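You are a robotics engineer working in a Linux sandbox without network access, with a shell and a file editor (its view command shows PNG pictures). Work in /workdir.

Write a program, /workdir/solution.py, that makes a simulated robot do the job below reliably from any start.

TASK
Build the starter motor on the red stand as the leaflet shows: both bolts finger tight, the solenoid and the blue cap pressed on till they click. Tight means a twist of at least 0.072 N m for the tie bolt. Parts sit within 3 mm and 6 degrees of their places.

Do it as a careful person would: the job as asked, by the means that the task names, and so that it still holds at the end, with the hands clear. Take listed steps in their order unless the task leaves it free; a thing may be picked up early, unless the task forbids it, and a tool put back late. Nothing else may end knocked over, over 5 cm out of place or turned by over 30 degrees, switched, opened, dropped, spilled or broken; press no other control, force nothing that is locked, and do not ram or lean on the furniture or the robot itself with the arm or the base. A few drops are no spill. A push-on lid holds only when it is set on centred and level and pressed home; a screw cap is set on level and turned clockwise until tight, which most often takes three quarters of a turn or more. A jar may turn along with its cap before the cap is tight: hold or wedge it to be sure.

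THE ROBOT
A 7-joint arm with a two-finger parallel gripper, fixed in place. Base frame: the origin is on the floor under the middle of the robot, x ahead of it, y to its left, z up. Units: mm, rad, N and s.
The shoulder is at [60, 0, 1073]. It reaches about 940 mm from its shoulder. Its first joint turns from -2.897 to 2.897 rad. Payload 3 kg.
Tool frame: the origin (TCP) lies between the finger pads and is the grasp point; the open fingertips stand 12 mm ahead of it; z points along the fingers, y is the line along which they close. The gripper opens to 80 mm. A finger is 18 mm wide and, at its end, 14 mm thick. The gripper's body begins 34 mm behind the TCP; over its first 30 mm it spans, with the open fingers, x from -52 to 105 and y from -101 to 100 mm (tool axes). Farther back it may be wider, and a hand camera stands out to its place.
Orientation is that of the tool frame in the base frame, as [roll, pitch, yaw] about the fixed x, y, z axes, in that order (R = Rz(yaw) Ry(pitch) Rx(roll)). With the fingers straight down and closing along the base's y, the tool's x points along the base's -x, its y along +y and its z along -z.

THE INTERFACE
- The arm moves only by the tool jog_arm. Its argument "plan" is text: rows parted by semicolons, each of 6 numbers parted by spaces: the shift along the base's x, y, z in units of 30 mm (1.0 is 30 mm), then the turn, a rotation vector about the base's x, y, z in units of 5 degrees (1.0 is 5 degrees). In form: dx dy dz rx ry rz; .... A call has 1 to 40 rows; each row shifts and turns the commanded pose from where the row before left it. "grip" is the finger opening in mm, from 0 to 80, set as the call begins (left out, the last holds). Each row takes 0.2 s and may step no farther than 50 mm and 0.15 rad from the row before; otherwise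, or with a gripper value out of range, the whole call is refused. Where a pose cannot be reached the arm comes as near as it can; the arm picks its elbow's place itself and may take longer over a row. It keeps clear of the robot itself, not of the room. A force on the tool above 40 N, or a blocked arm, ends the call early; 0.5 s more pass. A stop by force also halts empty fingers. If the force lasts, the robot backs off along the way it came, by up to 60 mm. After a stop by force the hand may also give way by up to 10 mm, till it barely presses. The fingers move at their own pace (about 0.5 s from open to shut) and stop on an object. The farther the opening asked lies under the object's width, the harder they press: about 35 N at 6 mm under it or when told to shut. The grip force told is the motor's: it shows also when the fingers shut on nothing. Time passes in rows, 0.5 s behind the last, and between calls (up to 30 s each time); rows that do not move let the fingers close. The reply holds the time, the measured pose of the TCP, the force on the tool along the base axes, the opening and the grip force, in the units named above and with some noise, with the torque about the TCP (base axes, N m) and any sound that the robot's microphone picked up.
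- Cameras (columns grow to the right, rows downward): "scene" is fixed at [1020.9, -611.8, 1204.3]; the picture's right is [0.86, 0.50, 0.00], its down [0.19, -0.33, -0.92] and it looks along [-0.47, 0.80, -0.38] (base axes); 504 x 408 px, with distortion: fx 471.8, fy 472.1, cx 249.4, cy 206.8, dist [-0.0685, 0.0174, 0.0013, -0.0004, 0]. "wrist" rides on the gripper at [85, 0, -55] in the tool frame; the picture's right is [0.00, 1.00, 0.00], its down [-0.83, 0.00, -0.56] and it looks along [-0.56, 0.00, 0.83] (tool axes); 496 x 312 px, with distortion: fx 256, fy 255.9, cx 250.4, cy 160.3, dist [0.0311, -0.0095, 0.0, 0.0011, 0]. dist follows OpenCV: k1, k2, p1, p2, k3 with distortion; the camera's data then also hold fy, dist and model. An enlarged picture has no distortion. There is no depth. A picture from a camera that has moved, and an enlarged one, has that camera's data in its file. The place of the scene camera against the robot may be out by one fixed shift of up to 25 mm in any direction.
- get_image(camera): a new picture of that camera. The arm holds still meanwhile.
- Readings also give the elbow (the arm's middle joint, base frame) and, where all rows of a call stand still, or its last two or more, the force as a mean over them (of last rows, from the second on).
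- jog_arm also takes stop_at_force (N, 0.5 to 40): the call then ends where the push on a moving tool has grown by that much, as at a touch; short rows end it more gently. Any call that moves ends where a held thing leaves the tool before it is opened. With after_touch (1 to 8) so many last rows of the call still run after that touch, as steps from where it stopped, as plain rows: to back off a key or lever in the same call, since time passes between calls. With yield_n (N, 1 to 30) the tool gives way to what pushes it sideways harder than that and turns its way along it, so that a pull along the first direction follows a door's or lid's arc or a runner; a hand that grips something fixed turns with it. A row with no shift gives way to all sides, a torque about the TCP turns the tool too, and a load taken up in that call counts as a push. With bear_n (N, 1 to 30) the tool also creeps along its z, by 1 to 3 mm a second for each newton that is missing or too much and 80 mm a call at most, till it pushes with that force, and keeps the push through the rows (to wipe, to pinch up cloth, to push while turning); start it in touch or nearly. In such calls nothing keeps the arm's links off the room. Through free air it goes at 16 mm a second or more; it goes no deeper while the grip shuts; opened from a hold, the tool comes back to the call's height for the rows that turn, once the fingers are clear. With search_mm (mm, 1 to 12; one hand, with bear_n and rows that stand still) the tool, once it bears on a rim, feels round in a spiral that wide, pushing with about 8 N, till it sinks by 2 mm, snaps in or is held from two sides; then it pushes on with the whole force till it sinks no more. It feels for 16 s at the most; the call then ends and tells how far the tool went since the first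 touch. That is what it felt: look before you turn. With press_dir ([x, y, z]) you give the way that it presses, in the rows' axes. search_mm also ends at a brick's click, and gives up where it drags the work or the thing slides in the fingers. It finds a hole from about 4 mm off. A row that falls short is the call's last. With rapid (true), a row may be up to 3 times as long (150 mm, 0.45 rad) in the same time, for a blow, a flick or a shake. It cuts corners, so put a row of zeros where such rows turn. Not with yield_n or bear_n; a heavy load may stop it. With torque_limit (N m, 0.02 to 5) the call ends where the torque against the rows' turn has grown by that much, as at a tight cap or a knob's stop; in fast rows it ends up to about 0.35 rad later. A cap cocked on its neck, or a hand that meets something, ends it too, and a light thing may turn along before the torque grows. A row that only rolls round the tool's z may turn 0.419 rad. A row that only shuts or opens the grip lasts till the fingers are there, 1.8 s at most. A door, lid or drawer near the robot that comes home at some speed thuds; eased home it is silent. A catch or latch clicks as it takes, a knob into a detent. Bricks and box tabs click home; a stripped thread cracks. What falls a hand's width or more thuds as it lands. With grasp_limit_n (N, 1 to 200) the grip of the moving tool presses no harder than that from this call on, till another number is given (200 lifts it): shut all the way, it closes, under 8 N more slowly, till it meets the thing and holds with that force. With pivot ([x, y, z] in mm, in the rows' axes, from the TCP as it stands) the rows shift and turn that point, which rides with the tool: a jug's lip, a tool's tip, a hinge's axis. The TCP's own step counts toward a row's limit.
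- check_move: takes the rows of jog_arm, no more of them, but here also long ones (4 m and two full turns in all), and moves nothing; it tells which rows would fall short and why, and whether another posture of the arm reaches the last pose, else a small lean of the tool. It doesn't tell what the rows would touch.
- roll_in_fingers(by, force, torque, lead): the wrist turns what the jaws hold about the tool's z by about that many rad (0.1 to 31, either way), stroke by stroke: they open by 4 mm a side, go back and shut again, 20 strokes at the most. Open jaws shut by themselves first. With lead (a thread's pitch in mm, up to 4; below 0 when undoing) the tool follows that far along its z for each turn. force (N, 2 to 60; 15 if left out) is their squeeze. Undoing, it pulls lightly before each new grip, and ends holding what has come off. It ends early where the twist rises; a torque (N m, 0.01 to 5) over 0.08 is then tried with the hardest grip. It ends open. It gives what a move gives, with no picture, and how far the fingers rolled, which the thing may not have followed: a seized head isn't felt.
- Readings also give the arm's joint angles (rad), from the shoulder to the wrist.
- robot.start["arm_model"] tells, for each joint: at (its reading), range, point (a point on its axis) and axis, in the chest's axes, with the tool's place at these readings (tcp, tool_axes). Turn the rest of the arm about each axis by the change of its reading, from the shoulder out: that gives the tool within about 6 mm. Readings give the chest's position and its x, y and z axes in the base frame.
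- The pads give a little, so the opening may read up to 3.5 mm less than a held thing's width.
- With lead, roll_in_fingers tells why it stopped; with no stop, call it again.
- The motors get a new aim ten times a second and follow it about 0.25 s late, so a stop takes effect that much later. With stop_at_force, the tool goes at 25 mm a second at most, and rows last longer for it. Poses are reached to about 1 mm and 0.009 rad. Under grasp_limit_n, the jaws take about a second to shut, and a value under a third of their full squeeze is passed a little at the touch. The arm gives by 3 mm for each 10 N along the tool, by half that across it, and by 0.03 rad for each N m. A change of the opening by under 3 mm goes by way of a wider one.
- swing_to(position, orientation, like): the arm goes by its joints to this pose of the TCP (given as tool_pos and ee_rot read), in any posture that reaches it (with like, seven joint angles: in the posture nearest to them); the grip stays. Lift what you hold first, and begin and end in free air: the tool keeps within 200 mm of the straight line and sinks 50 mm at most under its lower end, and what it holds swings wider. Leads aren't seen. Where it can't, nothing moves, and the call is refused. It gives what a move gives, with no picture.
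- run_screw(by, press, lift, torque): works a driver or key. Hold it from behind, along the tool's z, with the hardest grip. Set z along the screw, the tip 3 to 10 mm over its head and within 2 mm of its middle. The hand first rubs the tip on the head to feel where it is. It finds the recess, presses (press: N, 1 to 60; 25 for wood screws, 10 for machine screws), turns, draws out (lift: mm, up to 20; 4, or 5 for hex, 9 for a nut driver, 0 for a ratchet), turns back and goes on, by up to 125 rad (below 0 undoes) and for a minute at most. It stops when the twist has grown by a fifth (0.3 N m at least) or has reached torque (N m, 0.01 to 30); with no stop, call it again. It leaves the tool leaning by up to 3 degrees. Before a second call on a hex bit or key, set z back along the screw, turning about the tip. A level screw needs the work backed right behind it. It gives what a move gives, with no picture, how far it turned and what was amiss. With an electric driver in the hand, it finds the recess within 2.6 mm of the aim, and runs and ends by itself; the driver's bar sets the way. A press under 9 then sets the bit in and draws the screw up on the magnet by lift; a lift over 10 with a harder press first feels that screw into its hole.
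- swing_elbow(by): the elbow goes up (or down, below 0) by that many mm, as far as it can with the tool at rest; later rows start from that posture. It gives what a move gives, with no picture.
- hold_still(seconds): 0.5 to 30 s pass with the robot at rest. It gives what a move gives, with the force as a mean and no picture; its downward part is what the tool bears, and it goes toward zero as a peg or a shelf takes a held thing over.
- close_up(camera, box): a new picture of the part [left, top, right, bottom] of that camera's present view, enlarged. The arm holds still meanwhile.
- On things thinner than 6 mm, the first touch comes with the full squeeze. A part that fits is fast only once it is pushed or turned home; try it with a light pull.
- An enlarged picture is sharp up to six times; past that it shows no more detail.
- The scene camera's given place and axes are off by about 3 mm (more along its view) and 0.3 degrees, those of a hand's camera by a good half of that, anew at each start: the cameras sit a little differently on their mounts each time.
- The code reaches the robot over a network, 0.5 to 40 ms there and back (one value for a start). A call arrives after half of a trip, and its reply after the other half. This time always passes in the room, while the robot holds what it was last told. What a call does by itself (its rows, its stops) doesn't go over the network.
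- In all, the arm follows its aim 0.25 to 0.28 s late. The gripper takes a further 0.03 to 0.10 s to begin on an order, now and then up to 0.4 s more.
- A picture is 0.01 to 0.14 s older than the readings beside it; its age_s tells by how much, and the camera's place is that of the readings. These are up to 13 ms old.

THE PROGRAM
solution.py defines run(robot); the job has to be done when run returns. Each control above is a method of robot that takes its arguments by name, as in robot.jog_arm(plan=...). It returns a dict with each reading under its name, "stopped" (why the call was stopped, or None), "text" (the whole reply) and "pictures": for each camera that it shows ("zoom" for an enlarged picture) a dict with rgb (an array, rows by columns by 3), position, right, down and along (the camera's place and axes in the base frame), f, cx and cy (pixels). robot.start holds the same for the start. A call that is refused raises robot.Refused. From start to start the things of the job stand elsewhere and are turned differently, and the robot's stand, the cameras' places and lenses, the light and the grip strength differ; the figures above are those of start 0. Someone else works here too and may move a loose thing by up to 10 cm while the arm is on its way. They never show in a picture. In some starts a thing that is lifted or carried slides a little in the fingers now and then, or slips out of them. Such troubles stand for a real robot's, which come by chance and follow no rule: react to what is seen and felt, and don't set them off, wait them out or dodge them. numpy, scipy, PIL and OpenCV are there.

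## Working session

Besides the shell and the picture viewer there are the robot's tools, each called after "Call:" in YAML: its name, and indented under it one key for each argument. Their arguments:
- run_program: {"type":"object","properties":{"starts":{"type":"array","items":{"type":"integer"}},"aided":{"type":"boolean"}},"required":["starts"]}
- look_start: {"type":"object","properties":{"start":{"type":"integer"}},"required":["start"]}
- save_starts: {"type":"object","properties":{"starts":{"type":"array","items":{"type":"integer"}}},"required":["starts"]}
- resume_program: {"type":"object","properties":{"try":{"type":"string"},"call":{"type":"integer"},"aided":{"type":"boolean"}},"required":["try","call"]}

Start 0 reads:
time_s: 0.0
tool_pos: [426.4, -148.0, 1062.6]
ee_rot: [3.141, 0.0, -3.142]
ft_force: [0.7, 0.3, -0.7]
wrist_torque: [0.01, -0.02, -0.05]
gripper_width: 79.8
grip_force: 0.0
joint angles: [-0.344, -0.459, -0.038, 2.56, -0.019, 1.04, -0.368]
elbow: [-3.6, 17.2, 1392.6]
chest position: [-0.0, 0.0, 1072.8]
chest axes: [[1.0, 0.0, 0.0], [0.0, 1.0, 0.0], [0.0, 0.0, 1.0]]
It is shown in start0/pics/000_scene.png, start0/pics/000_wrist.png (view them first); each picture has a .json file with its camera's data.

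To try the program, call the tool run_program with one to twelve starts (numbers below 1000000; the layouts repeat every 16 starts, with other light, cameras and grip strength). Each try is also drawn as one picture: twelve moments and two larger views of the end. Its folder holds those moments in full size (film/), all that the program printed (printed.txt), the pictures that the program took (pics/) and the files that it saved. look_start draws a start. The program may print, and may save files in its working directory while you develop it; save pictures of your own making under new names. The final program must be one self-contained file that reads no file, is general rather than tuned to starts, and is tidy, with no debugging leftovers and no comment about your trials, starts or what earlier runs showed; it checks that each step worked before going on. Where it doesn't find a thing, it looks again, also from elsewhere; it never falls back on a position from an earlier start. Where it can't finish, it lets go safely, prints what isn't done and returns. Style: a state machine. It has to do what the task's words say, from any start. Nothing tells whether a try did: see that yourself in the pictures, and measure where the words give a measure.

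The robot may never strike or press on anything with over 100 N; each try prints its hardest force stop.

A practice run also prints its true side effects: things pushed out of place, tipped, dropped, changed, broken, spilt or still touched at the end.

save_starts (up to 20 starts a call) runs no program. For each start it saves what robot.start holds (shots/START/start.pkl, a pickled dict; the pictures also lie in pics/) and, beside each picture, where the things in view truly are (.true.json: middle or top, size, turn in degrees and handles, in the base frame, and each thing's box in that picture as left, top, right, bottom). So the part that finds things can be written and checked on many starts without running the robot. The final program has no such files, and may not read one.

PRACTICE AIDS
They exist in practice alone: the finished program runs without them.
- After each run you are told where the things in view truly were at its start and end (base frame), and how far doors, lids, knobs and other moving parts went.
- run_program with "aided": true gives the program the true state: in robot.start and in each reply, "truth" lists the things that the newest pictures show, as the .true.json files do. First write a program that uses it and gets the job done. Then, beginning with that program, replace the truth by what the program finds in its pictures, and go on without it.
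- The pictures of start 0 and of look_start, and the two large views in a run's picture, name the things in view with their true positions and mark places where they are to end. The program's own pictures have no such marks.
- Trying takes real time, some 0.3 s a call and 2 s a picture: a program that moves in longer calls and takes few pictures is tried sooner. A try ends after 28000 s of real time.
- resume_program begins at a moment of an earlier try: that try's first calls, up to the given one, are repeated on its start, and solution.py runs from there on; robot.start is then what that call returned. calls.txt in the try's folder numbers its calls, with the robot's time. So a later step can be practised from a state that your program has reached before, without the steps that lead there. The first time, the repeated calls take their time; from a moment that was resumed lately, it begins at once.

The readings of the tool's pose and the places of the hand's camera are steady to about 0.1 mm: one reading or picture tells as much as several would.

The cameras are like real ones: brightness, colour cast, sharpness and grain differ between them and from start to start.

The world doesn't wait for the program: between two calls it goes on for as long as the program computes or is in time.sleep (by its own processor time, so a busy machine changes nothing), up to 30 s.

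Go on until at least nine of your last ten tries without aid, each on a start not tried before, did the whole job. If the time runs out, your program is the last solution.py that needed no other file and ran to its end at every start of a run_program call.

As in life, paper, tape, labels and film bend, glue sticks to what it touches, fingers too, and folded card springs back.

```bash
cd /workdir; ls -laR . | head -50; cat start0/pics/*.json; nproc; python3 -c "import cv2, scipy, numpy; print(cv2.__version__, scipy.__version__, numpy.__version__)"; pip list 2>/dev/null
```

```text
.:
total 16
drwxr-xr-x  4 agent agent 4096 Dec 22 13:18 .
drwxr-xr-x 22 root  root  4096 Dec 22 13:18 ..
drwxr-xr-x  2 agent agent 4096 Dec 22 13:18 pics
drwxr-xr-x  3 agent agent 4096 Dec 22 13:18 start0

./pics:
total 8
drwxr-xr-x 2 agent agent 4096 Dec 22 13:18 .
drwxr-xr-x 4 agent agent 4096 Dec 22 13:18 ..

./start0:
total 12
drwxr-xr-x 3 agent agent 4096 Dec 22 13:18 .
drwxr-xr-x 4 agent agent 4096 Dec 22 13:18 ..
drwxr-xr-x 2 agent agent 4096 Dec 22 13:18 pics

./start0/pics:
total 528
drwxr-xr-x 2 agent agent   4096 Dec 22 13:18 .
drwxr-xr-x 3 agent agent   4096 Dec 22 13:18 ..
-rw-r--r-- 1 agent agent    271 Jan  1  1970 000_scene.json
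-rw-r--r-- 1 agent agent 308295 Jan  1  1970 000_scene.png
-rw-r--r-- 1 agent agent    267 Jan  1  1970 000_wrist.json
-rw-r--r-- 1 agent agent 212163 Jan  1  1970 000_wrist.png
{"position": [1020.9, -611.8, 1204.3], "right": [0.8636, 0.5043, 0.0], "down": [0.1927, -0.33, -0.9241], "along": [-0.466, 0.798, -0.3821], "f": 471.8, "cx": 249.4, "cy": 206.8, "fy": 472.1, "dist": [-0.0685, 0.0174, 0.0013, -0.0004, 0], "model": "radial", "age_s": 0.04}{"position": [341.6, -148.7, 1117.2], "right": [0.0005, 1.0, 0.0011], "down": [0.826, -0.0011, 0.5636], "along": [0.5636, 0.0006, -0.826], "f": 256.0, "cx": 250.4, "cy": 160.3, "fy": 255.9, "dist": [0.0311, -0.0095, 0.0, 0.0011, 0], "model": "radial", "age_s": 0.054}2
4.12.0 1.16.1 2.3.5
```

View /workdir/start0/pics/000_scene.png

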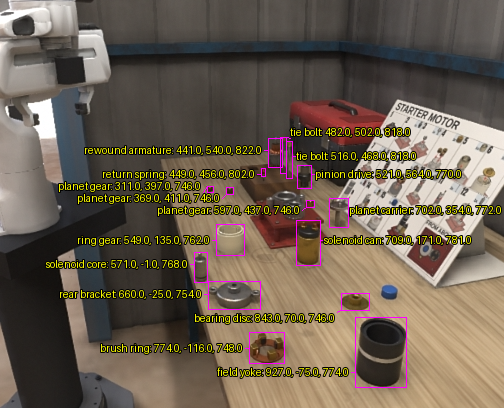

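View /workdir/start0/pics/000_wrist.png

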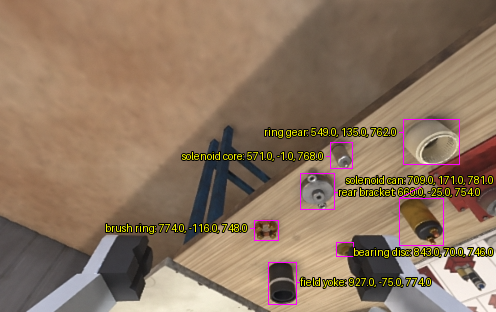

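Call:
save_starts:
  starts: [0,1,2,3,4,5,6,7,8,9,10,11,12,13,14,15]

```text
shots/0: start.pkl, pics/000_scene.true.json, pics/000_wrist.true.json
shots/1: start.pkl, pics/000_scene.true.json, pics/000_wrist.true.json
shots/2: start.pkl, pics/000_scene.true.json, pics/000_wrist.true.json
shots/3: start.pkl, pics/000_scene.true.json, pics/000_wrist.true.json
shots/4: start.pkl, pics/000_scene.true.json, pics/000_wrist.true.json
shots/5: start.pkl, pics/000_scene.true.json, pics/000_wrist.true.json
shots/6: start.pkl, pics/000_scene.true.json, pics/000_wrist.true.json
shots/7: start.pkl, pics/000_scene.true.json, pics/000_wrist.true.json
shots/8: start.pkl, pics/000_scene.true.json, pics/000_wrist.true.json
shots/9: start.pkl, pics/000_scene.true.json, pics/000_wrist.true.json
shots/10: start.pkl, pics/000_scene.true.json, pics/000_wrist.true.json
shots/11: start.pkl, pics/000_scene.true.json, pics/000_wrist.true.json
shots/12: start.pkl, pics/000_scene.true.json, pics/000_wrist.true.json
shots/13: start.pkl, pics/000_scene.true.json, pics/000_wrist.true.json
shots/14: start.pkl, pics/000_scene.true.json, pics/000_wrist.true.json
shots/15: start.pkl, pics/000_scene.true.json, pics/000_wrist.true.json
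```

Call:
look_start:
  start: 1

```text
time_s: 0.0
tool_pos: [325.5, -269.0, 1086.2]
ee_rot: [-3.142, 0.0, -3.141]
ft_force: [-0.5, 0.1, 0.6]
wrist_torque: [-0.02, 0.01, 0.0]
gripper_width: 79.7
grip_force: 0.2
joint angles: [-0.456, -0.565, -0.304, 2.559, -0.178, 1.134, -0.639]
elbow: [-42.3, 23.1, 1382.2]
chest position: [0.3, 0.1, 1073.1]
chest axes: [[1.0, 0.0, 0.0], [0.0, 1.0, 0.0], [0.0, 0.0, 1.0]]
pictures: runs/002_start1/pics/000_scene.png, runs/002_start1/pics/000_wrist.png
```

```bash
cd /workdir; ls -R shots/0 runs; cat shots/0/pics/000_scene.true.json; echo; cat shots/0/pics/000_wrist.true.json; python3 -c "
import pickle
d=pickle.load(open('shots/0/start.pkl','rb'))
for k,v in d.items():
    if k=='pictures':
        for c,p in v.items(): print(c,{a:(b if a!='rgb' else b.shape) for a,b in p.items()})
    else: print(k,repr(v))
"
```

```text
runs:
002_start1

runs/002_start1:
pics

runs/002_start1/pics:
000_scene.json
000_scene.png
000_wrist.json
000_wrist.png

shots/0:
pics
start.pkl

shots/0/pics:
000_scene.json
000_scene.png
000_scene.true.json
000_wrist.json
000_wrist.png
000_wrist.true.json
{"time_s": 0.0, "things": [{"name": "pinion drive", "centre": [521.0, 564.0, 770.0], "size": [38.0, 38.0, 60.0], "yaw": 33.0, "tilt": 0, "foot_top_z": [740.0, 800.0], "box": [297, 165, 311, 188]}, {"name": "planet carrier", "centre": [702.0, 354.0, 772.0], "size": [42.0, 42.0, 65.0], "yaw": 89.0, "tilt": 0, "foot_top_z": [740.0, 805.0], "box": [329, 198, 348, 227]}, {"name": "planet gear", "centre": [311.0, 397.0, 746.0], "size": [18.0, 17.0, 12.0], "yaw": -3.0, "tilt": 0, "foot_top_z": [740.0, 752.0], "box": [207, 186, 213, 192]}, {"name": "planet gear", "centre": [369.0, 411.0, 746.0], "size": [18.0, 17.0, 12.0], "yaw": -31.0, "tilt": 0, "foot_top_z": [740.0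, 752.0], "box": [226, 187, 233, 194]}, {"name": "planet gear", "centre": [597.0, 437.0, 746.0], "size": [18.0, 17.0, 12.0], "yaw": 140.0, "tilt": 0, "foot_top_z": [740.0, 752.0], "box": [306, 200, 314, 207]}, {"name": "ring gear", "centre": [549.0, 135.0, 762.0], "size": [60.0, 60.0, 45.0], "yaw": -98.0, "tilt": 0, "foot_top_z": [740.0, 785.0], "box": [216, 224, 244, 255]}, {"name": "bearing disc", "centre": [843.0, 70.0, 746.0], "size": [47.0, 47.0, 13.0], "yaw": 44.0, "tilt": 0, "foot_top_z": [740.0, 753.0], "box": [341, 293, 369, 310]}, {"name": "rewound armature", "centre": [441.0, 540.0, 822.0], "size": [42.0, 42.0, 109.0], "yaw": -45.0, "tilt": 0, "foot_top_z": [767.0, 876.0], "box": [268, 138, 282, 167]}, {"name": "field yoke", "centre": [927.0, -75.0, 774.0], "size": [60.0, 60.0, 68.0], "yaw": -42.0, "tilt": 0, "foot_top_z": [740.0, 808.0], "box": [355, 317, 406, 387]}, {"name": "brush ring", "centre": [774.0, -116.0, 748.0], "size": [52.0, 52.0, 16.0], "yaw": -85.0, "tilt": 0, "foot_top_z": [740.0, 756.0], "box": [249, 332, 284, 363]}, {"name": "rear bracket", "centre": [660.0, -25.0, 754.0], "size": [60.0, 90.0, 29.0], "yaw": 113.0, "tilt": 0, "foot_top_z": [740.0, 769.0], "box": [208, 281, 260, 309]}, {"name": "solenoid core", "centre": [571.0, -1.0, 768.0], "size": [22.0, 22.0, 56.0], "yaw": 48.0, "tilt": 0, "foot_top_z": [740.0, 796.0], "box": [194, 252, 207, 282]}, {"name": "return spring", "centre": [449.0, 456.0, 802.0], "size": [12.0, 12.0, 21.0], "yaw": -57.0, "tilt": 0, "foot_top_z": [792.0, 813.0], "box": [261, 168, 265, 176]}, {"name": "tie bolt", "centre": [482.0, 502.0, 818.0], "size": [13.0, 13.0, 146.0], "yaw": -45.0, "tilt": 2, "foot_top_z": [745.0, 891.0], "box": [280, 137, 286, 173]}, {"name": "tie bolt", "centre": [516.0, 468.0, 818.0], "size":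 [13.0, 13.0, 146.0], "yaw": -45.0, "tilt": 2, "foot_top_z": [745.0, 891.0], "box": [286, 141, 292, 178]}, {"name": "solenoid can", "centre": [709.0, 171.0, 781.0], "size": [44.0, 44.0, 82.0], "yaw": -82.0, "tilt": 0, "foot_top_z": [740.0, 822.0], "box": [296, 220, 320, 265]}]}
{"time_s": 0.0, "things": [{"name": "pinion drive", "centre": [521.0, 564.0, 770.0], "size": [38.0, 38.0, 60.0], "yaw": 33.0, "tilt": 0, "foot_top_z": [740.0, 800.0]}, {"name": "planet carrier", "centre": [702.0, 354.0, 772.0], "size": [42.0, 42.0, 65.0], "yaw": 89.0, "tilt": 0, "foot_top_z": [740.0, 805.0]}, {"name": "planet gear", "centre": [311.0, 397.0, 746.0], "size": [18.0, 17.0, 12.0], "yaw": -3.0, "tilt": 0, "foot_top_z": [740.0, 752.0]}, {"name": "planet gear", "centre": [369.0, 411.0, 746.0], "size": [18.0, 17.0, 12.0], "yaw": -31.0, "tilt": 0, "foot_top_z": [740.0, 752.0]}, {"name": "planet gear", "centre": [597.0, 437.0, 746.0], "size": [18.0, 17.0, 12.0], "yaw": 140.0, "tilt": 0, "foot_top_z": [740.0, 752.0]}, {"name": "ring gear", "centre": [549.0, 135.0, 762.0], "size": [60.0, 60.0, 45.0], "yaw": -98.0, "tilt": 0, "foot_top_z": [740.0, 785.0], "box": [403, 119, 459, 164]}, {"name": "bearing disc", "centre": [843.0, 70.0, 746.0], "size": [47.0, 47.0, 13.0], "yaw": 44.0, "tilt": 0, "foot_top_z": [740.0, 753.0], "box": [336, 242, 353, 256]}, {"name": "rewound armature", "centre": [441.0, 540.0, 822.0], "size": [42.0, 42.0, 109.0], "yaw": -45.0, "tilt": 0, "foot_top_z": [767.0, 876.0]}, {"name": "field yoke", "centre": [927.0, -75.0, 774.0], "size": [60.0, 60.0, 68.0], "yaw": -42.0, "tilt": 0, "foot_top_z": [740.0, 808.0], "box": [268, 262, 296, 304]}, {"name": "brush ring", "centre": [774.0, -116.0, 748.0], "size": [52.0, 52.0, 16.0], "yaw": -85.0, "tilt": 0, "foot_top_z": [740.0, 756.0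], "box": [254, 220, 278, 240]}, {"name": "rear bracket", "centre": [660.0, -25.0, 754.0], "size": [60.0, 90.0, 29.0], "yaw": 113.0, "tilt": 0, "foot_top_z": [740.0, 769.0], "box": [300, 173, 334, 209]}, {"name": "solenoid core", "centre": [571.0, -1.0, 768.0], "size": [22.0, 22.0, 56.0], "yaw": 48.0, "tilt": 0, "foot_top_z": [740.0, 796.0], "box": [330, 142, 352, 168]}, {"name": "return spring", "centre": [449.0, 456.0, 802.0], "size": [12.0, 12.0, 21.0], "yaw": -57.0, "tilt": 0, "foot_top_z": [792.0, 813.0]}, {"name": "tie bolt", "centre": [482.0, 502.0, 818.0], "size": [13.0, 13.0, 146.0], "yaw": -45.0, "tilt": 2, "foot_top_z": [745.0, 891.0]}, {"name": "tie bolt", "centre": [516.0, 468.0, 818.0], "size": [13.0, 13.0, 146.0], "yaw": -45.0, "tilt": 2, "foot_top_z": [745.0, 891.0]}, {"name": "solenoid can", "centre": [709.0, 171.0, 781.0], "size": [44.0, 44.0, 82.0], "yaw": -82.0, "tilt": 0, "foot_top_z": [740.0, 822.0], "box": [399, 198, 443, 245]}]}stopped None
text 'time_s: 0.0\ntool_pos: [426.4, -148.0, 1062.6]\nee_rot: [3.141, 0.0, -3.142]\nft_force: [0.7, 0.3, -0.7]\nwrist_torque: [0.01, -0.02, -0.05]\ngripper_width: 79.8\ngrip_force: 0.0\njoint angles: [-0.344, -0.459, -0.038, 2.56, -0.019, 1.04, -0.368]\nelbow: [-3.6, 17.2, 1392.6]\nchest position: [-0.0, 0.0, 1072.8]\nchest axes: [[1.0, 0.0, 0.0], [0.0, 1.0, 0.0], [0.0, 0.0, 1.0]]'
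time_s 0.0
tool_pos [426.4, -148.0, 1062.6]
ee_rot [3.141, 0.0, -3.142]
ft_force [0.7, 0.3, -0.7]
wrist_torque [0.01, -0.02, -0.05]
gripper_width 79.8
grip_force 0.0
joint angles [-0.344, -0.459, -0.038, 2.56, -0.019, 1.04, -0.368]
elbow [-3.6, 17.2, 1392.6]
chest position [-0.0, 0.0, 1072.8]
chest axes [[1.0, 0.0, 0.0], [0.0, 1.0, 0.0], [0.0, 0.0, 1.0]]
scene {'position': array([1020.9, -611.8, 1204.3]), 'right': array([0.8636, 0.5043, 0.    ]), 'down': array([ 0.1927, -0.33  , -0.9241]), 'along': array([-0.466 ,  0.798 , -0.3821]), 'f': 471.8, 'cx': 249.4, 'cy': 206.8, 'fy': 472.1, 'dist': array([-0.0685,  0.0174,  0.0013, -0.0004,  0.    ]), 'model': 'radial', 'age_s': 0.04, 'rgb': (408, 504, 3)}
wrist {'position': array([ 341.6, -148.7, 1117.2]), 'right': array([5.0e-04, 1.0e+00, 1.1e-03]), 'down': array([ 0.826 , -0.0011,  0.5636]), 'along': array([ 5.636e-01,  6.000e-04, -8.260e-01]), 'f': 256.0, 'cx': 250.4, 'cy': 160.3, 'fy': 255.9, 'dist': array([ 0.0311, -0.0095,  0.    ,  0.0011,  0.    ]), 'model': 'radial', 'age_s': 0.054, 'rgb': (312, 496, 3)}
arm_model {'at': [-0.34348, -0.45832, -0.03822, 2.55953, -0.01955, 1.04004, -0.36792], 'range': [[-2.86234, 2.86234], [-1.72788, 1.72788], [-2.86234, 2.86234], [0.10472, 3.03687], [-2.86234, 2.86234], [-0.57596, 3.12414], [-3.64774, 2.07694]], 'point': [[60.0, 0.0, 0.0], [60.0, 0.0, 0.0], [-71.6, 47.1, 283.4], [-3.1, 19.2, 319.9], [344.3, -116.4, 196.6], [344.3, -116.4, 196.6], [426.4, -148.0, 89.6]], 'axis': [[0.0, 0.0, 1.0], [0.3368, 0.9416, 0.0], [-0.4166, 0.149, 0.8968], [0.3688, 0.9294, 0.0169], [0.8048, -0.3101, -0.5061], [0.3596, 0.9331, 0.0], [0.0, 0.0, -1.0]], 'slides': [False, False, False, False, False, False, False], 'tcp': [426.4, -148.0, -10.4], 'tool_axes': [[-1.0, 0.0, 0.0], [0.0, 1.0, 0.0], [0.0, 0.0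, -1.0]]}
```

View /workdir/runs/002_start1/pics/000_scene.png

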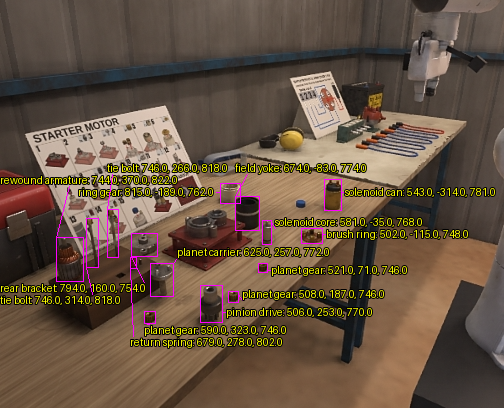

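```bash
cd /workdir; mkdir -p dev tmp; cat > dev/sheet.py <<'E'
import pickle, numpy as np, cv2
for cam in ['scene','wrist']:
  for h in range(2):
    ims=[]
    for s in range(h*8,h*8+8):
        d=pickle.load(open(f'shots/{s}/start.pkl','rb'))
        im=d['pictures'][cam]['rgb'][:,:,::-1].copy()
        cv2.putText(im,str(s),(5,20),0,0.7,(0,255,255),2)
        ims.append(im)
    ims.append(ims[0]*0)
    cv2.imwrite(f'tmp/sheet_{cam}{h}.png',np.vstack([np.hstack(ims[i*3:i*3+3]) for i in range(3)]))
E
python3 dev/sheet.py
python3 - <<'E'
import json,pickle
for s in range(16):
    d=pickle.load(open(f'/workdir/shots/{s}/start.pkl','rb'))
    t=json.load(open(f'/workdir/shots/{s}/pics/000_scene.true.json'))
    print('==',s,d['tool_pos'],d['chest position'],d['pictures']['scene']['position'],d['pictures']['scene']['f'],d['pictures']['wrist']['f'],d['pictures']['wrist']['rgb'].shape, d['pictures']['wrist']['position']-d['tool_pos'])
    for x in t['things']: print('   ',x['name'],x.get('centre'),x.get('size'),x.get('yaw'),x.get('tilt'),x.get('foot_top_z'),{k:v for k,v in x.items() if k not in('name','centre','size','yaw','tilt','foot_top_z','box')} or '')
E
```

```text
== 0 [426.4, -148.0, 1062.6] [-0.0, 0.0, 1072.8] [1020.9 -611.8 1204.3] 471.8 256.0 (312, 496, 3) [-84.8  -0.7  54.6]
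    pinion drive [521.0, 564.0, 770.0] [38.0, 38.0, 60.0] 33.0 0 [740.0, 800.0] 
    planet carrier [702.0, 354.0, 772.0] [42.0, 42.0, 65.0] 89.0 0 [740.0, 805.0] 
    planet gear [311.0, 397.0, 746.0] [18.0, 17.0, 12.0] -3.0 0 [740.0, 752.0] 
    planet gear [369.0, 411.0, 746.0] [18.0, 17.0, 12.0] -31.0 0 [740.0, 752.0] 
    planet gear [597.0, 437.0, 746.0] [18.0, 17.0, 12.0] 140.0 0 [740.0, 752.0] 
    ring gear [549.0, 135.0, 762.0] [60.0, 60.0, 45.0] -98.0 0 [740.0, 785.0] 
    bearing disc [843.0, 70.0, 746.0] [47.0, 47.0, 13.0] 44.0 0 [740.0, 753.0] 
    rewound armature [441.0, 540.0, 822.0] [42.0, 42.0, 109.0] -45.0 0 [767.0, 876.0] 
    field yoke [927.0, -75.0, 774.0] [60.0, 60.0, 68.0] -42.0 0 [740.0, 808.0] 
    brush ring [774.0, -116.0, 748.0] [52.0, 52.0, 16.0] -85.0 0 [740.0, 756.0] 
    rear bracket [660.0, -25.0, 754.0] [60.0, 90.0, 29.0] 113.0 0 [740.0, 769.0] 
    solenoid core [571.0, -1.0, 768.0] [22.0, 22.0, 56.0] 48.0 0 [740.0, 796.0] 
    return spring [449.0, 456.0, 802.0] [12.0, 12.0, 21.0] -57.0 0 [792.0, 813.0] 
    tie bolt [482.0, 502.0, 818.0] [13.0, 13.0, 146.0] -45.0 2 [745.0, 891.0] 
    tie bolt [516.0, 468.0, 818.0] [13.0, 13.0, 146.0] -45.0 2 [745.0, 891.0] 
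    solenoid can [709.0, 171.0, 781.0] [44.0, 44.0, 82.0] -82.0 0 [740.0, 822.0] 
== 1 [325.5, -269.0, 1086.2] [0.3, 0.1, 1073.1] [ 113.2  675.5 1223.3] 405.4 256.0 (312, 496, 3) [-84.3   0.2  54.9]
    pinion drive [506.0, 253.0, 770.0] [38.0, 38.0, 60.0] 87.0 0 [740.0, 800.0] 
    planet carrier [625.0, 257.0, 772.0] [42.0, 42.0, 65.0] 17.0 0 [740.0, 805.0] 
    planet gear [590.0, 323.0, 746.0] [18.0, 17.0, 12.0] -98.0 0 [740.0, 752.0] 
    planet gear [521.0, 71.0, 746.0] [18.0, 17.0, 12.0] 21.0 0 [740.0, 752.0] 
    planet gear [508.0, 187.0, 746.0] [18.0, 17.0, 12.0] -126.0 0 [740.0, 752.0] 
    ring gear [815.0, -189.0, 762.0] [60.0, 60.0, 45.0] -11.0 0 [740.0, 785.0] 
    bearing disc [777.0, -50.0, 746.0] [47.0, 47.0, 13.0] 155.0 0 [740.0, 753.0] 
    rewound armature [744.0, 370.0, 822.0] [42.0, 42.0, 109.0] -90.0 0 [767.0, 876.0] 
    field yoke [674.0, -83.0, 774.0] [60.0, 60.0, 68.0] -163.0 0 [740.0, 808.0] 
    brush ring [502.0, -115.0, 748.0] [52.0, 52.0, 16.0] 74.0 0 [740.0, 756.0] 
    rear bracket [794.0, 160.0, 754.0] [60.0, 90.0, 29.0] -131.0 0 [740.0, 769.0] 
    solenoid core [581.0, -35.0, 768.0] [22.0, 22.0, 56.0] -176.0 0 [740.0, 796.0] 
    return spring [679.0, 278.0, 802.0] [12.0, 12.0, 21.0] -103.0 0 [792.0, 813.0] 
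    tie bolt [746.0, 314.0, 818.0] [13.0, 13.0, 146.0] -90.0 2 [745.0, 891.0] 
    tie bolt [746.0, 266.0, 818.0] [13.0, 13.0, 146.0] -90.0 2 [745.0, 891.0] 
    solenoid can [543.0, -314.0, 781.0] [44.0, 44.0, 82.0] 89.0 0 [740.0, 822.0] 
== 2 [404.0, 91.0, 1028.1] [-0.1, 0.1, 1073.0] [ 995.2 -238.6 1145.1] 469.1 256.0 (312, 496, 3) [-84.5  -0.6  54.8]
    pinion drive [318.0, 823.0, 770.0] [38.0, 38.0, 60.0] 123.0 0 [740.0, 800.0] 
    planet carrier [321.0, 536.0, 772.0] [42.0, 42.0, 65.0] -86.0 0 [740.0, 805.0] 
    planet gear [183.0, 550.0, 746.0] [18.0, 17.0, 12.0] -83.0 0 [740.0, 752.0] 
    ring gear [745.0, 205.0, 762.0] [60.0, 60.0, 45.0] -45.0 0 [740.0, 785.0] 
    bearing disc [559.0, 244.0, 746.0] [47.0, 47.0, 13.0] -137.0 0 [740.0, 753.0] 
    rewound armature [300.0, 752.0, 822.0] [42.0, 42.0, 109.0] -45.0 0 [767.0, 876.0] 
    field yoke [501.0, 653.0, 774.0] [60.0, 60.0, 68.0] 109.0 0 [740.0, 808.0] 
    brush ring [722.0, 481.0, 748.0] [52.0, 52.0, 16.0] -54.0 0 [740.0, 756.0] 
    rear bracket [594.0, 328.0, 754.0] [60.0, 90.0, 29.0] -133.0 0 [740.0, 769.0] 
    solenoid core [562.0, 558.0, 768.0] [22.0, 22.0, 56.0] -165.0 0 [740.0, 796.0] 
    return spring [339.0, 654.0, 802.0] [12.0, 12.0, 21.0] -41.0 0 [792.0, 813.0] 
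    tie bolt [340.0, 714.0, 818.0] [13.0, 13.0, 146.0] -45.0 2 [745.0, 891.0] 
    tie bolt [374.0, 680.0, 818.0] [13.0, 13.0, 146.0] -45.0 2 [745.0, 891.0] 
    solenoid can [686.0, 270.0, 781.0] [44.0, 44.0, 82.0] -129.0 0 [740.0, 822.0] 
    dust cap [641.0, 493.0, 747.0] [27.0, 27.0, 14.0] 20.0 0 [740.0, 754.0] 
== 3 [362.1, 402.7, 1067.3] [-0.0, -0.2, 1073.0] [-404.5  449.8 1116.8] 397.6 256.0 (312, 496, 3) [-86.   -0.1  54.7]
    pinion drive [481.0, 631.0, 770.0] [38.0, 38.0, 60.0] 116.0 0 [740.0, 800.0] 
    planet carrier [353.0, 402.0, 772.0] [42.0, 42.0, 65.0] 96.0 0 [740.0, 805.0] 
    planet gear [288.0, 515.0, 746.0] [18.0, 17.0, 12.0] 59.0 0 [740.0, 752.0] 
    planet gear [344.0, 480.0, 746.0] [18.0, 17.0, 12.0] -13.0 0 [740.0, 752.0] 
    planet gear [238.0, 531.0, 746.0] [18.0, 17.0, 12.0] 47.0 0 [740.0, 752.0] 
    ring gear [459.0, 328.0, 762.0] [60.0, 60.0, 45.0] 19.0 0 [740.0, 785.0] 
    bearing disc [787.0, 332.0, 746.0] [47.0, 47.0, 13.0] 79.0 0 [740.0, 753.0] 
    rewound armature [335.0, 717.0, 822.0] [42.0, 42.0, 109.0] -45.0 0 [767.0, 876.0] 
    field yoke [705.0, 411.0, 774.0] [60.0, 60.0, 68.0] 107.0 0 [740.0, 808.0] 
    brush ring [723.0, 36.0, 748.0] [52.0, 52.0, 16.0] 132.0 0 [740.0, 756.0] 
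    rear bracket [585.0, 573.0, 754.0] [60.0, 90.0, 29.0] -86.0 0 [740.0, 769.0] 
    solenoid core [563.0, 309.0, 768.0] [22.0, 22.0, 56.0] -146.0 0 [740.0, 796.0] 
    return spring [368.0, 642.0, 802.0] [12.0, 12.0, 21.0] -33.0 0 [792.0, 813.0] 
    tie bolt [376.0, 679.0, 818.0] [13.0, 13.0, 146.0] -45.0 2 [745.0, 891.0] 
    tie bolt [410.0, 645.0, 818.0] [13.0, 13.0, 146.0] -45.0 2 [745.0, 891.0] 
    solenoid can [688.0, 152.0, 781.0] [44.0, 44.0, 82.0] 114.0 0 [740.0, 822.0] 
== 4 [419.3, 30.4, 1063.2] [0.1, -0.1, 1072.7] [-482.7  438.1 1246.4] 492.1 256.0 (312, 496, 3) [-85.6  -0.4  54.6]
    pinion drive [279.0, 438.0, 770.0] [38.0, 38.0, 60.0] 33.0 0 [740.0, 800.0] 
    planet carrier [109.0, 668.0, 772.0] [42.0, 42.0, 65.0] -124.0 0 [740.0, 805.0] 
    planet gear [192.0, 336.0, 746.0] [18.0, 17.0, 12.0] 162.0 0 [740.0, 752.0] 
    planet gear [457.0, 586.0, 746.0] [18.0, 17.0, 12.0] 75.0 0 [740.0, 752.0] 
    planet gear [242.0, 394.0, 746.0] [18.0, 17.0, 12.0] 163.0 0 [740.0, 752.0] 
    ring gear [555.0, 389.0, 762.0] [60.0, 60.0, 45.0] 144.0 0 [740.0, 785.0] 
    bearing disc [485.0, 235.0, 746.0] [47.0, 47.0, 13.0] 152.0 0 [740.0, 753.0] 
    rewound armature [229.0, 682.0, 822.0] [42.0, 42.0, 109.0] -45.0 0 [767.0, 876.0] 
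    field yoke [519.0, 477.0, 774.0] [60.0, 60.0, 68.0] -45.0 0 [740.0, 808.0] 
    brush ring [626.0, 46.0, 748.0] [52.0, 52.0, 16.0] 52.0 0 [740.0, 756.0] 
    rear bracket [320.0, 257.0, 754.0] [60.0, 90.0, 29.0] -49.0 0 [740.0, 769.0] 
    solenoid core [522.0, 309.0, 768.0] [22.0, 22.0, 56.0] 20.0 0 [740.0, 796.0] 
    return spring [255.0, 595.0, 802.0] [12.0, 12.0, 21.0] -68.0 0 [792.0, 813.0] 
    tie bolt [270.0, 643.0, 818.0] [13.0, 13.0, 146.0] -45.0 2 [745.0, 891.0] 
    tie bolt [303.0, 610.0, 818.0] [13.0, 13.0, 146.0] -45.0 2 [745.0, 891.0] 
    solenoid can [516.0, 112.0, 781.0] [44.0, 44.0, 82.0] -178.0 0 [740.0, 822.0] 
== 5 [473.0, 28.5, 1082.3] [-0.1, 0.0, 1073.0] [ 583.  -823.4 1387.2] 508.3 256.0 (312, 496, 3) [-84.5   0.   54.4]
    pinion drive [492.0, 548.0, 770.0] [38.0, 38.0, 60.0] -24.0 0 [740.0, 800.0] 
    planet carrier [424.0, 611.0, 772.0] [42.0, 42.0, 65.0] -52.0 0 [740.0, 805.0] 
    planet gear [201.0, 415.0, 746.0] [18.0, 17.0, 12.0] 132.0 0 [740.0, 752.0] 
    planet gear [205.0, 520.0, 746.0] [18.0, 17.0, 12.0] -41.0 0 [740.0, 752.0] 
    planet gear [348.0, 730.0, 746.0] [18.0, 17.0, 12.0] 37.0 0 [740.0, 752.0] 
    ring gear [296.0, 314.0, 762.0] [60.0, 60.0, 45.0] 138.0 0 [740.0, 785.0] 
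    bearing disc [540.0, 34.0, 746.0] [47.0, 47.0, 13.0] 113.0 0 [740.0, 753.0] 
    rewound armature [264.0, 646.0, 822.0] [42.0, 42.0, 109.0] -45.0 0 [767.0, 876.0] 
    field yoke [810.0, 342.0, 774.0] [60.0, 60.0, 68.0] -63.0 0 [740.0, 808.0] 
    brush ring [786.0, 146.0, 748.0] [52.0, 52.0, 16.0] -16.0 0 [740.0, 756.0] 
    rear bracket [551.0, 271.0, 754.0] [60.0, 90.0, 29.0] 137.0 0 [740.0, 769.0] 
    solenoid core [418.0, 244.0, 768.0] [22.0, 22.0, 56.0] 153.0 0 [740.0, 796.0] 
    return spring [287.0, 530.0, 802.0] [12.0, 12.0, 21.0] -34.0 0 [792.0, 813.0] 
    tie bolt [305.0, 608.0, 818.0] [13.0, 13.0, 146.0] -45.0 2 [745.0, 891.0] 
    tie bolt [339.0, 574.0, 818.0] [13.0, 13.0, 146.0] -45.0 2 [745.0, 891.0] 
    solenoid can [656.0, 43.0, 781.0] [44.0, 44.0, 82.0] 100.0 0 [740.0, 822.0] 
== 6 [237.5, -372.7, 1049.5] [0.0, -0.2, 1072.9] [ 109.   568.6 1285.5] 480.0 256.0 (312, 496, 3) [-85.9  -0.2  55.1]
    pinion drive [629.0, 257.0, 770.0] [38.0, 38.0, 60.0] 146.0 0 [740.0, 800.0] 
    planet carrier [651.0, -198.0, 772.0] [42.0, 42.0, 65.0] -148.0 0 [740.0, 805.0] 
    planet gear [569.0, 251.0, 746.0] [18.0, 17.0, 12.0] -93.0 0 [740.0, 752.0] 
    planet gear [553.0, -158.0, 746.0] [18.0, 17.0, 12.0] 93.0 0 [740.0, 752.0] 
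    planet gear [834.0, -20.0, 746.0] [18.0, 17.0, 12.0] -6.0 0 [740.0, 752.0] 
    ring gear [511.0, -398.0, 762.0] [60.0, 60.0, 45.0] 23.0 0 [740.0, 785.0] 
    bearing disc [696.0, -530.0, 746.0] [47.0, 47.0, 13.0] 164.0 0 [740.0, 753.0] 
    rewound armature [744.0, 220.0, 822.0] [42.0, 42.0, 109.0] -90.0 0 [767.0, 876.0] 
    field yoke [766.0, -228.0, 774.0] [60.0, 60.0, 68.0] 38.0 0 [740.0, 808.0] 
    brush ring [706.0, -362.0, 748.0] [52.0, 52.0, 16.0] -149.0 0 [740.0, 756.0] 
    rear bracket [823.0, -437.0, 754.0] [60.0, 90.0, 29.0] 166.0 0 [740.0, 769.0] 
    solenoid core [559.0, -217.0, 768.0] [22.0, 22.0, 56.0] 17.0 0 [740.0, 796.0] 
    return spring [705.0, 120.0, 802.0] [12.0, 12.0, 21.0] -82.0 0 [792.0, 813.0] 
    tie bolt [746.0, 164.0, 818.0] [13.0, 13.0, 146.0] -90.0 2 [745.0, 891.0] 
    tie bolt [746.0, 116.0, 818.0] [13.0, 13.0, 146.0] -90.0 2 [745.0, 891.0] 
    solenoid can [610.0, -522.0, 781.0] [44.0, 44.0, 82.0] 53.0 0 [740.0, 822.0] 
== 7 [351.0, 334.8, 1100.9] [-0.2, 0.1, 1072.9] [-467.1  479.6 1079.4] 502.9 256.0 (312, 496, 3) [-84.6  -0.7  54.6]
    pinion drive [182.0, 517.0, 770.0] [38.0, 38.0, 60.0] -2.0 0 [740.0, 800.0] 
    planet carrier [413.0, 752.0, 772.0] [42.0, 42.0, 65.0] 170.0 0 [740.0, 805.0] 
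    planet gear [168.0, 611.0, 746.0] [18.0, 17.0, 12.0] 85.0 0 [740.0, 752.0] 
    planet gear [556.0, 629.0, 746.0] [18.0, 17.0, 12.0] 163.0 0 [740.0, 752.0] 
    planet gear [337.0, 599.0, 746.0] [18.0, 17.0, 12.0] -46.0 0 [740.0, 752.0] 
    ring gear [537.0, 334.0, 762.0] [60.0, 60.0, 45.0] 3.0 0 [740.0, 785.0] 
    bearing disc [649.0, 256.0, 746.0] [47.0, 47.0, 13.0] -95.0 0 [740.0, 753.0] 
    rewound armature [264.0, 788.0, 822.0] [42.0, 42.0, 109.0] -45.0 0 [767.0, 876.0] 
    field yoke [398.0, 409.0, 774.0] [60.0, 60.0, 68.0] 38.0 0 [740.0, 808.0] 
    brush ring [288.0, 555.0, 748.0] [52.0, 52.0, 16.0] -137.0 0 [740.0, 756.0] 
    rear bracket [604.0, 151.0, 754.0] [60.0, 90.0, 29.0] -119.0 0 [740.0, 769.0] 
    solenoid core [793.0, 238.0, 768.0] [22.0, 22.0, 56.0] 65.0 0 [740.0, 796.0] 
    return spring [293.0, 716.0, 802.0] [12.0, 12.0, 21.0] -40.0 0 [792.0, 813.0] 
    tie bolt [305.0, 750.0, 818.0] [13.0, 13.0, 146.0] -45.0 2 [745.0, 891.0] 
    tie bolt [339.0, 716.0, 818.0] [13.0, 13.0, 146.0] -45.0 2 [745.0, 891.0] 
    solenoid can [677.0, 438.0, 781.0] [44.0, 44.0, 82.0] -170.0 0 [740.0, 822.0] 
== 8 [55.9, 546.5, 1096.8] [-0.1, 0.1, 1073.0] [ 366.5 -418.5 1062.9] 466.1 256.0 (312, 496, 3) [-84.8  -0.8  55. ]
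    pinion drive [142.0, 587.0, 770.0] [38.0, 38.0, 60.0] -55.0 0 [740.0, 800.0] 
    planet carrier [191.0, 519.0, 772.0] [42.0, 42.0, 65.0] -180.0 0 [740.0, 805.0] 
    planet gear [27.0, 607.0, 746.0] [18.0, 17.0, 12.0] 88.0 0 [740.0, 752.0] 
    planet gear [159.0, 779.0, 746.0] [18.0, 17.0, 12.0] 6.0 0 [740.0, 752.0] 
    planet gear [80.0, 610.0, 746.0] [18.0, 17.0, 12.0] 119.0 0 [740.0, 752.0] 
    ring gear [264.0, 429.0, 762.0] [60.0, 60.0, 45.0] -102.0 0 [740.0, 785.0] 
    bearing disc [532.0, 404.0, 746.0] [47.0, 47.0, 13.0] 50.0 0 [740.0, 753.0] 
    rewound armature [229.0, 752.0, 822.0] [42.0, 42.0, 109.0] -45.0 0 [767.0, 876.0] 
    field yoke [640.0, 422.0, 774.0] [60.0, 60.0, 68.0] 35.0 0 [740.0, 808.0] 
    brush ring [612.0, 192.0, 748.0] [52.0, 52.0, 16.0] -175.0 0 [740.0, 756.0] 
    rear bracket [480.0, 593.0, 754.0] [60.0, 90.0, 29.0] -179.0 0 [740.0, 769.0] 
    solenoid core [534.0, 225.0, 768.0] [22.0, 22.0, 56.0] 92.0 0 [740.0, 796.0] 
    return spring [255.0, 681.0, 802.0] [12.0, 12.0, 21.0] -53.0 0 [792.0, 813.0] 
    tie bolt [269.0, 714.0, 818.0] [13.0, 13.0, 146.0] -45.0 2 [745.0, 891.0] 
    tie bolt [303.0, 680.0, 818.0] [13.0, 13.0, 146.0] -45.0 2 [745.0, 891.0] 
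    solenoid can [697.0, 319.0, 781.0] [44.0, 44.0, 82.0] 108.0 0 [740.0, 822.0] 
== 9 [358.1, 430.4, 1092.2] [0.1, -0.0, 1073.0] [-513.8  474.9 1211.3] 508.3 256.0 (312, 496, 3) [-84.6   0.4  54.6]
    pinion drive [334.0, 663.0, 770.0] [38.0, 38.0, 60.0] 30.0 0 [740.0, 800.0] 
    planet carrier [150.0, 523.0, 772.0] [42.0, 42.0, 65.0] 136.0 0 [740.0, 805.0] 
    planet gear [332.0, 440.0, 746.0] [18.0, 17.0, 12.0] 142.0 0 [740.0, 752.0] 
    planet gear [68.0, 709.0, 746.0] [18.0, 17.0, 12.0] -57.0 0 [740.0, 752.0] 
    planet gear [475.0, 657.0, 746.0] [18.0, 17.0, 12.0] 54.0 0 [740.0, 752.0] 
    ring gear [578.0, 362.0, 762.0] [60.0, 60.0, 45.0] 66.0 0 [740.0, 785.0] 
    bearing disc [325.0, 269.0, 746.0] [47.0, 47.0, 13.0] 6.0 0 [740.0, 753.0] 
    rewound armature [194.0, 788.0, 822.0] [42.0, 42.0, 109.0] -45.0 0 [767.0, 876.0] 
    field yoke [699.0, 147.0, 774.0] [60.0, 60.0, 68.0] -178.0 0 [740.0, 808.0] 
    brush ring [576.0, 507.0, 748.0] [52.0, 52.0, 16.0] -156.0 0 [740.0, 756.0] 
    rear bracket [216.0, 454.0, 754.0] [60.0, 90.0, 29.0] 97.0 0 [740.0, 769.0] 
    solenoid core [496.0, 151.0, 768.0] [22.0, 22.0, 56.0] 29.0 0 [740.0, 796.0] 
    return spring [222.0, 676.0, 802.0] [12.0, 12.0, 21.0] -70.0 0 [792.0, 813.0] 
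    tie bolt [234.0, 750.0, 818.0] [13.0, 13.0, 146.0] -45.0 2 [745.0, 891.0] 
    tie bolt [268.0, 716.0, 818.0] [13.0, 13.0, 146.0] -45.0 2 [745.0, 891.0] 
    solenoid can [419.0, 395.0, 781.0] [44.0, 44.0, 82.0] 49.0 0 [740.0, 822.0] 
== 10 [234.4, 456.7, 1070.7] [0.0, -0.1, 1073.1] [ 501.8 -499.7 1210.5] 431.8 256.0 (312, 496, 3) [-86.   -0.1  54.7]
    pinion drive [348.0, 301.0, 770.0] [38.0, 38.0, 60.0] -41.0 0 [740.0, 800.0] 
    planet carrier [502.0, 611.0, 772.0] [42.0, 42.0, 65.0] -169.0 0 [740.0, 805.0] 
    planet gear [252.0, 460.0, 746.0] [18.0, 17.0, 12.0] 68.0 0 [740.0, 752.0] 
    planet gear [406.0, 682.0, 746.0] [18.0, 17.0, 12.0] 161.0 0 [740.0, 752.0] 
    planet gear [255.0, 539.0, 746.0] [18.0, 17.0, 12.0] 22.0 0 [740.0, 752.0] 
    ring gear [702.0, 55.0, 762.0] [60.0, 60.0, 45.0] -136.0 0 [740.0, 785.0] 
    bearing disc [481.0, 219.0, 746.0] [47.0, 47.0, 13.0] 175.0 0 [740.0, 753.0] 
    rewound armature [300.0, 682.0, 822.0] [42.0, 42.0, 109.0] -45.0 0 [767.0, 876.0] 
    field yoke [645.0, 336.0, 774.0] [60.0, 60.0, 68.0] 138.0 0 [740.0, 808.0] 
    brush ring [638.0, 191.0, 748.0] [52.0, 52.0, 16.0] -103.0 0 [740.0, 756.0] 
    rear bracket [586.0, 481.0, 754.0] [60.0, 90.0, 29.0] -6.0 0 [740.0, 769.0] 
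    solenoid core [599.0, 96.0, 768.0] [22.0, 22.0, 56.0] 12.0 0 [740.0, 796.0] 
    return spring [345.0, 594.0, 802.0] [12.0, 12.0, 21.0] -39.0 0 [792.0, 813.0] 
    tie bolt [340.0, 643.0, 818.0] [13.0, 13.0, 146.0] -45.0 2 [745.0, 891.0] 
    tie bolt [374.0, 610.0, 818.0] [13.0, 13.0, 146.0] -45.0 2 [745.0, 891.0] 
    solenoid can [797.0, 312.0, 781.0] [44.0, 44.0, 82.0] -91.0 0 [740.0, 822.0] 
== 11 [402.5, 332.9, 1116.7] [-0.2, -0.1, 1072.9] [ 753.5 -295.3 1156.2] 433.7 256.0 (312, 496, 3) [-84.7   0.6  54.7]
    pinion drive [56.0, 635.0, 770.0] [38.0, 38.0, 60.0] 44.0 0 [740.0, 800.0] 
    planet carrier [422.0, 609.0, 772.0] [42.0, 42.0, 65.0] 130.0 0 [740.0, 805.0] 
    planet gear [-8.0, 761.0, 746.0] [18.0, 17.0, 12.0] -7.0 0 [740.0, 752.0] 
    planet gear [396.0, 547.0, 746.0] [18.0, 17.0, 12.0] 138.0 0 [740.0, 752.0] 
    planet gear [287.0, 292.0, 746.0] [18.0, 17.0, 12.0] -179.0 0 [740.0, 752.0] 
    ring gear [388.0, 176.0, 762.0] [60.0, 60.0, 45.0] -83.0 0 [740.0, 785.0] 
    bearing disc [184.0, 415.0, 746.0] [47.0, 47.0, 13.0] 96.0 0 [740.0, 753.0] 
    rewound armature [158.0, 752.0, 822.0] [42.0, 42.0, 109.0] -45.0 0 [767.0, 876.0] 
    field yoke [249.0, 581.0, 774.0] [60.0, 60.0, 68.0] 91.0 0 [740.0, 808.0] 
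    brush ring [572.0, 161.0, 748.0] [52.0, 52.0, 16.0] 169.0 0 [740.0, 756.0] 
    rear bracket [418.0, 340.0, 754.0] [60.0, 90.0, 29.0] -119.0 0 [740.0, 769.0] 
    solenoid core [652.0, 297.0, 768.0] [22.0, 22.0, 56.0] -6.0 0 [740.0, 796.0] 
    return spring [188.0, 650.0, 802.0] [12.0, 12.0, 21.0] -33.0 0 [792.0, 813.0] 
    tie bolt [199.0, 714.0, 818.0] [13.0, 13.0, 146.0] -45.0 2 [745.0, 891.0] 
    tie bolt [233.0, 680.0, 818.0] [13.0, 13.0, 146.0] -45.0 2 [745.0, 891.0] 
    solenoid can [475.0, 514.0, 781.0] [44.0, 44.0, 82.0] 104.0 0 [740.0, 822.0] 
== 12 [367.6, -181.6, 1021.5] [0.1, -0.0, 1072.9] [ 255.5 -919.1 1217.9] 450.6 256.0 (312, 496, 3) [-85.1   0.5  54.6]
    pinion drive [481.0, 272.0, 770.0] [38.0, 38.0, 60.0] 5.0 0 [740.0, 800.0] 
    planet carrier [486.0, 76.0, 772.0] [42.0, 42.0, 65.0] -154.0 0 [740.0, 805.0] 
    planet gear [772.0, 150.0, 746.0] [18.0, 17.0, 12.0] 122.0 0 [740.0, 752.0] 
    planet gear [570.0, 64.0, 746.0] [18.0, 17.0, 12.0] 105.0 0 [740.0, 752.0] 
    ring gear [458.0, -107.0, 762.0] [60.0, 60.0, 45.0] -117.0 0 [740.0, 785.0] 
    bearing disc [685.0, -266.0, 746.0] [47.0, 47.0, 13.0] 154.0 0 [740.0, 753.0] 
    rewound armature [694.0, 220.0, 822.0] [42.0, 42.0, 109.0] -90.0 0 [767.0, 876.0] 
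    field yoke [687.0, -361.0, 774.0] [60.0, 60.0, 68.0] -171.0 0 [740.0, 808.0] 
    brush ring [718.0, -449.0, 748.0] [52.0, 52.0, 16.0] 152.0 0 [740.0, 756.0] 
    rear bracket [530.0, -244.0, 754.0] [60.0, 90.0, 29.0] -168.0 0 [740.0, 769.0] 
    solenoid core [526.0, -370.0, 768.0] [22.0, 22.0, 56.0] -138.0 0 [740.0, 796.0] 
    return spring [658.0, 157.0, 802.0] [12.0, 12.0, 21.0] -83.0 0 [792.0, 813.0] 
    tie bolt [696.0, 165.0, 818.0] [13.0, 13.0, 146.0] -90.0 2 [745.0, 891.0] 
    tie bolt [696.0, 117.0, 818.0] [13.0, 13.0, 146.0] -90.0 2 [745.0, 891.0] 
    solenoid can [759.0, -82.0, 781.0] [44.0, 44.0, 82.0] 84.0 0 [740.0, 822.0] 
    dust cap [715.0, -159.0, 747.0] [27.0, 27.0, 14.0] -21.0 0 [740.0, 754.0] 
== 13 [473.7, 104.4, 1018.6] [-0.1, -0.1, 1073.0] [ 460.1 -565.1 1304.4] 467.0 256.0 (312, 496, 3) [-84.7  -0.5  54.8]
    pinion drive [541.0, 453.0, 770.0] [38.0, 38.0, 60.0] -157.0 0 [740.0, 800.0] 
    planet carrier [488.0, 325.0, 778.0] [42.0, 42.0, 65.0] 92.0 0 [746.0, 811.0] 
    planet gear [171.0, 437.0, 746.0] [18.0, 17.0, 12.0] -108.0 0 [740.0, 752.0] 
    planet gear [420.0, 245.0, 746.0] [18.0, 17.0, 12.0] -174.0 0 [740.0, 752.0] 
    ring gear [239.0, 378.0, 762.0] [60.0, 60.0, 45.0] 77.0 0 [740.0, 785.0] 
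    bearing disc [542.0, 118.0, 746.0] [47.0, 47.0, 13.0] 57.0 0 [740.0, 753.0] 
    rewound armature [264.0, 646.0, 822.0] [42.0, 42.0, 109.0] -45.0 0 [767.0, 876.0] 
    field yoke [389.0, 525.0, 774.0] [60.0, 60.0, 68.0] -65.0 0 [740.0, 808.0] 
    brush ring [782.0, 135.0, 748.0] [52.0, 52.0, 16.0] 149.0 0 [740.0, 756.0] 
    rear bracket [637.0, 233.0, 754.0] [60.0, 90.0, 29.0] -116.0 0 [740.0, 769.0] 
    solenoid core [497.0, 231.0, 768.0] [22.0, 22.0, 56.0] 156.0 0 [740.0, 796.0] 
    return spring [297.0, 532.0, 802.0] [12.0, 12.0, 21.0] -61.0 0 [792.0, 813.0] 
    tie bolt [305.0, 608.0, 818.0] [13.0, 13.0, 146.0] -45.0 2 [745.0, 891.0] 
    tie bolt [339.0, 574.0, 818.0] [13.0, 13.0, 146.0] -45.0 2 [745.0, 891.0] 
    solenoid can [766.0, 254.0, 781.0] [44.0, 44.0, 82.0] 64.0 0 [740.0, 822.0] 
    dust cap [668.0, 336.0, 747.0] [27.0, 27.0, 14.0] -123.0 0 [740.0, 754.0] 
== 14 [480.2, 282.9, 1051.2] [-0.1, -0.2, 1072.9] [  48.   656.  1283.5] 496.4 256.0 (312, 496, 3) [-84.4  -0.1  54.5]
    pinion drive [503.0, 213.0, 770.0] [38.0, 38.0, 60.0] -41.0 0 [740.0, 800.0] 
    planet carrier [514.0, 117.0, 772.0] [42.0, 42.0, 65.0] -121.0 0 [740.0, 805.0] 
    planet gear [564.0, 207.0, 746.0] [18.0, 17.0, 12.0] 60.0 0 [740.0, 752.0] 
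    planet gear [536.0, 278.0, 746.0] [18.0, 17.0, 12.0] 28.0 0 [740.0, 752.0] 
    planet gear [771.0, 383.0, 746.0] [18.0, 17.0, 12.0] 48.0 0 [740.0, 752.0] 
    ring gear [467.0, -317.0, 762.0] [60.0, 60.0, 45.0] 143.0 0 [740.0, 785.0] 
    bearing disc [427.0, -223.0, 746.0] [47.0, 47.0, 13.0] -119.0 0 [740.0, 753.0] 
    rewound armature [694.0, 370.0, 822.0] [42.0, 42.0, 109.0] -90.0 0 [767.0, 876.0] 
    field yoke [681.0, -175.0, 774.0] [60.0, 60.0, 68.0] 47.0 0 [740.0, 808.0] 
    brush ring [769.0, 53.0, 748.0] [52.0, 52.0, 16.0] -48.0 0 [740.0, 756.0] 
    rear bracket [525.0, -158.0, 754.0] [60.0, 90.0, 29.0] -165.0 0 [740.0, 769.0] 
    solenoid core [468.0, -10.0, 768.0] [22.0, 22.0, 56.0] 11.0 0 [740.0, 796.0] 
    return spring [647.0, 290.0, 802.0] [12.0, 12.0, 21.0] -111.0 0 [792.0, 813.0] 
    tie bolt [695.0, 315.0, 818.0] [13.0, 13.0, 146.0] -90.0 2 [745.0, 891.0] 
    tie bolt [695.0, 267.0, 818.0] [13.0, 13.0, 146.0] -90.0 2 [745.0, 891.0] 
    solenoid can [775.0, -145.0, 781.0] [44.0, 44.0, 82.0] 10.0 0 [740.0, 822.0] 
== 15 [399.8, -274.7, 1037.9] [0.1, -0.0, 1073.1] [ 224.4  626.5 1177.8] 445.4 256.0 (312, 496, 3) [-85.6   0.1  54.8]
    pinion drive [825.0, 156.0, 770.0] [38.0, 38.0, 60.0] -158.0 0 [740.0, 800.0] 
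    planet carrier [558.0, 32.0, 772.0] [42.0, 42.0, 65.0] -12.0 0 [740.0, 805.0] 
    planet gear [568.0, 165.0, 746.0] [18.0, 17.0, 12.0] -144.0 0 [740.0, 752.0] 
    planet gear [790.0, 56.0, 746.0] [18.0, 17.0, 12.0] -83.0 0 [740.0, 752.0] 
    planet gear [797.0, 96.0, 746.0] [18.0, 17.0, 12.0] 174.0 0 [740.0, 752.0] 
    ring gear [523.0, -158.0, 762.0] [60.0, 60.0, 45.0] 119.0 0 [740.0, 785.0] 
    bearing disc [766.0, -188.0, 746.0] [47.0, 47.0, 13.0] 168.0 0 [740.0, 753.0] 
    rewound armature [744.0, 320.0, 822.0] [42.0, 42.0, 109.0] -90.0 0 [767.0, 876.0] 
    field yoke [663.0, 131.0, 774.0] [60.0, 60.0, 68.0] -152.0 0 [740.0, 808.0] 
    brush ring [801.0, -15.0, 748.0] [52.0, 52.0, 16.0] -169.0 0 [740.0, 756.0] 
    rear bracket [674.0, -204.0, 754.0] [60.0, 90.0, 29.0] 166.0 0 [740.0, 769.0] 
    solenoid core [798.0, -328.0, 768.0] [22.0, 22.0, 56.0] 89.0 0 [740.0, 796.0] 
    return spring [715.0, 252.0, 802.0] [12.0, 12.0, 21.0] -76.0 0 [792.0, 813.0] 
    tie bolt [746.0, 264.0, 818.0] [13.0, 13.0, 146.0] -90.0 2 [745.0, 891.0] 
    tie bolt [746.0, 216.0, 818.0] [13.0, 13.0, 146.0] -90.0 2 [745.0, 891.0] 
    solenoid can [638.0, -393.0, 781.0] [44.0, 44.0, 82.0] 98.0 0 [740.0, 822.0] 
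```

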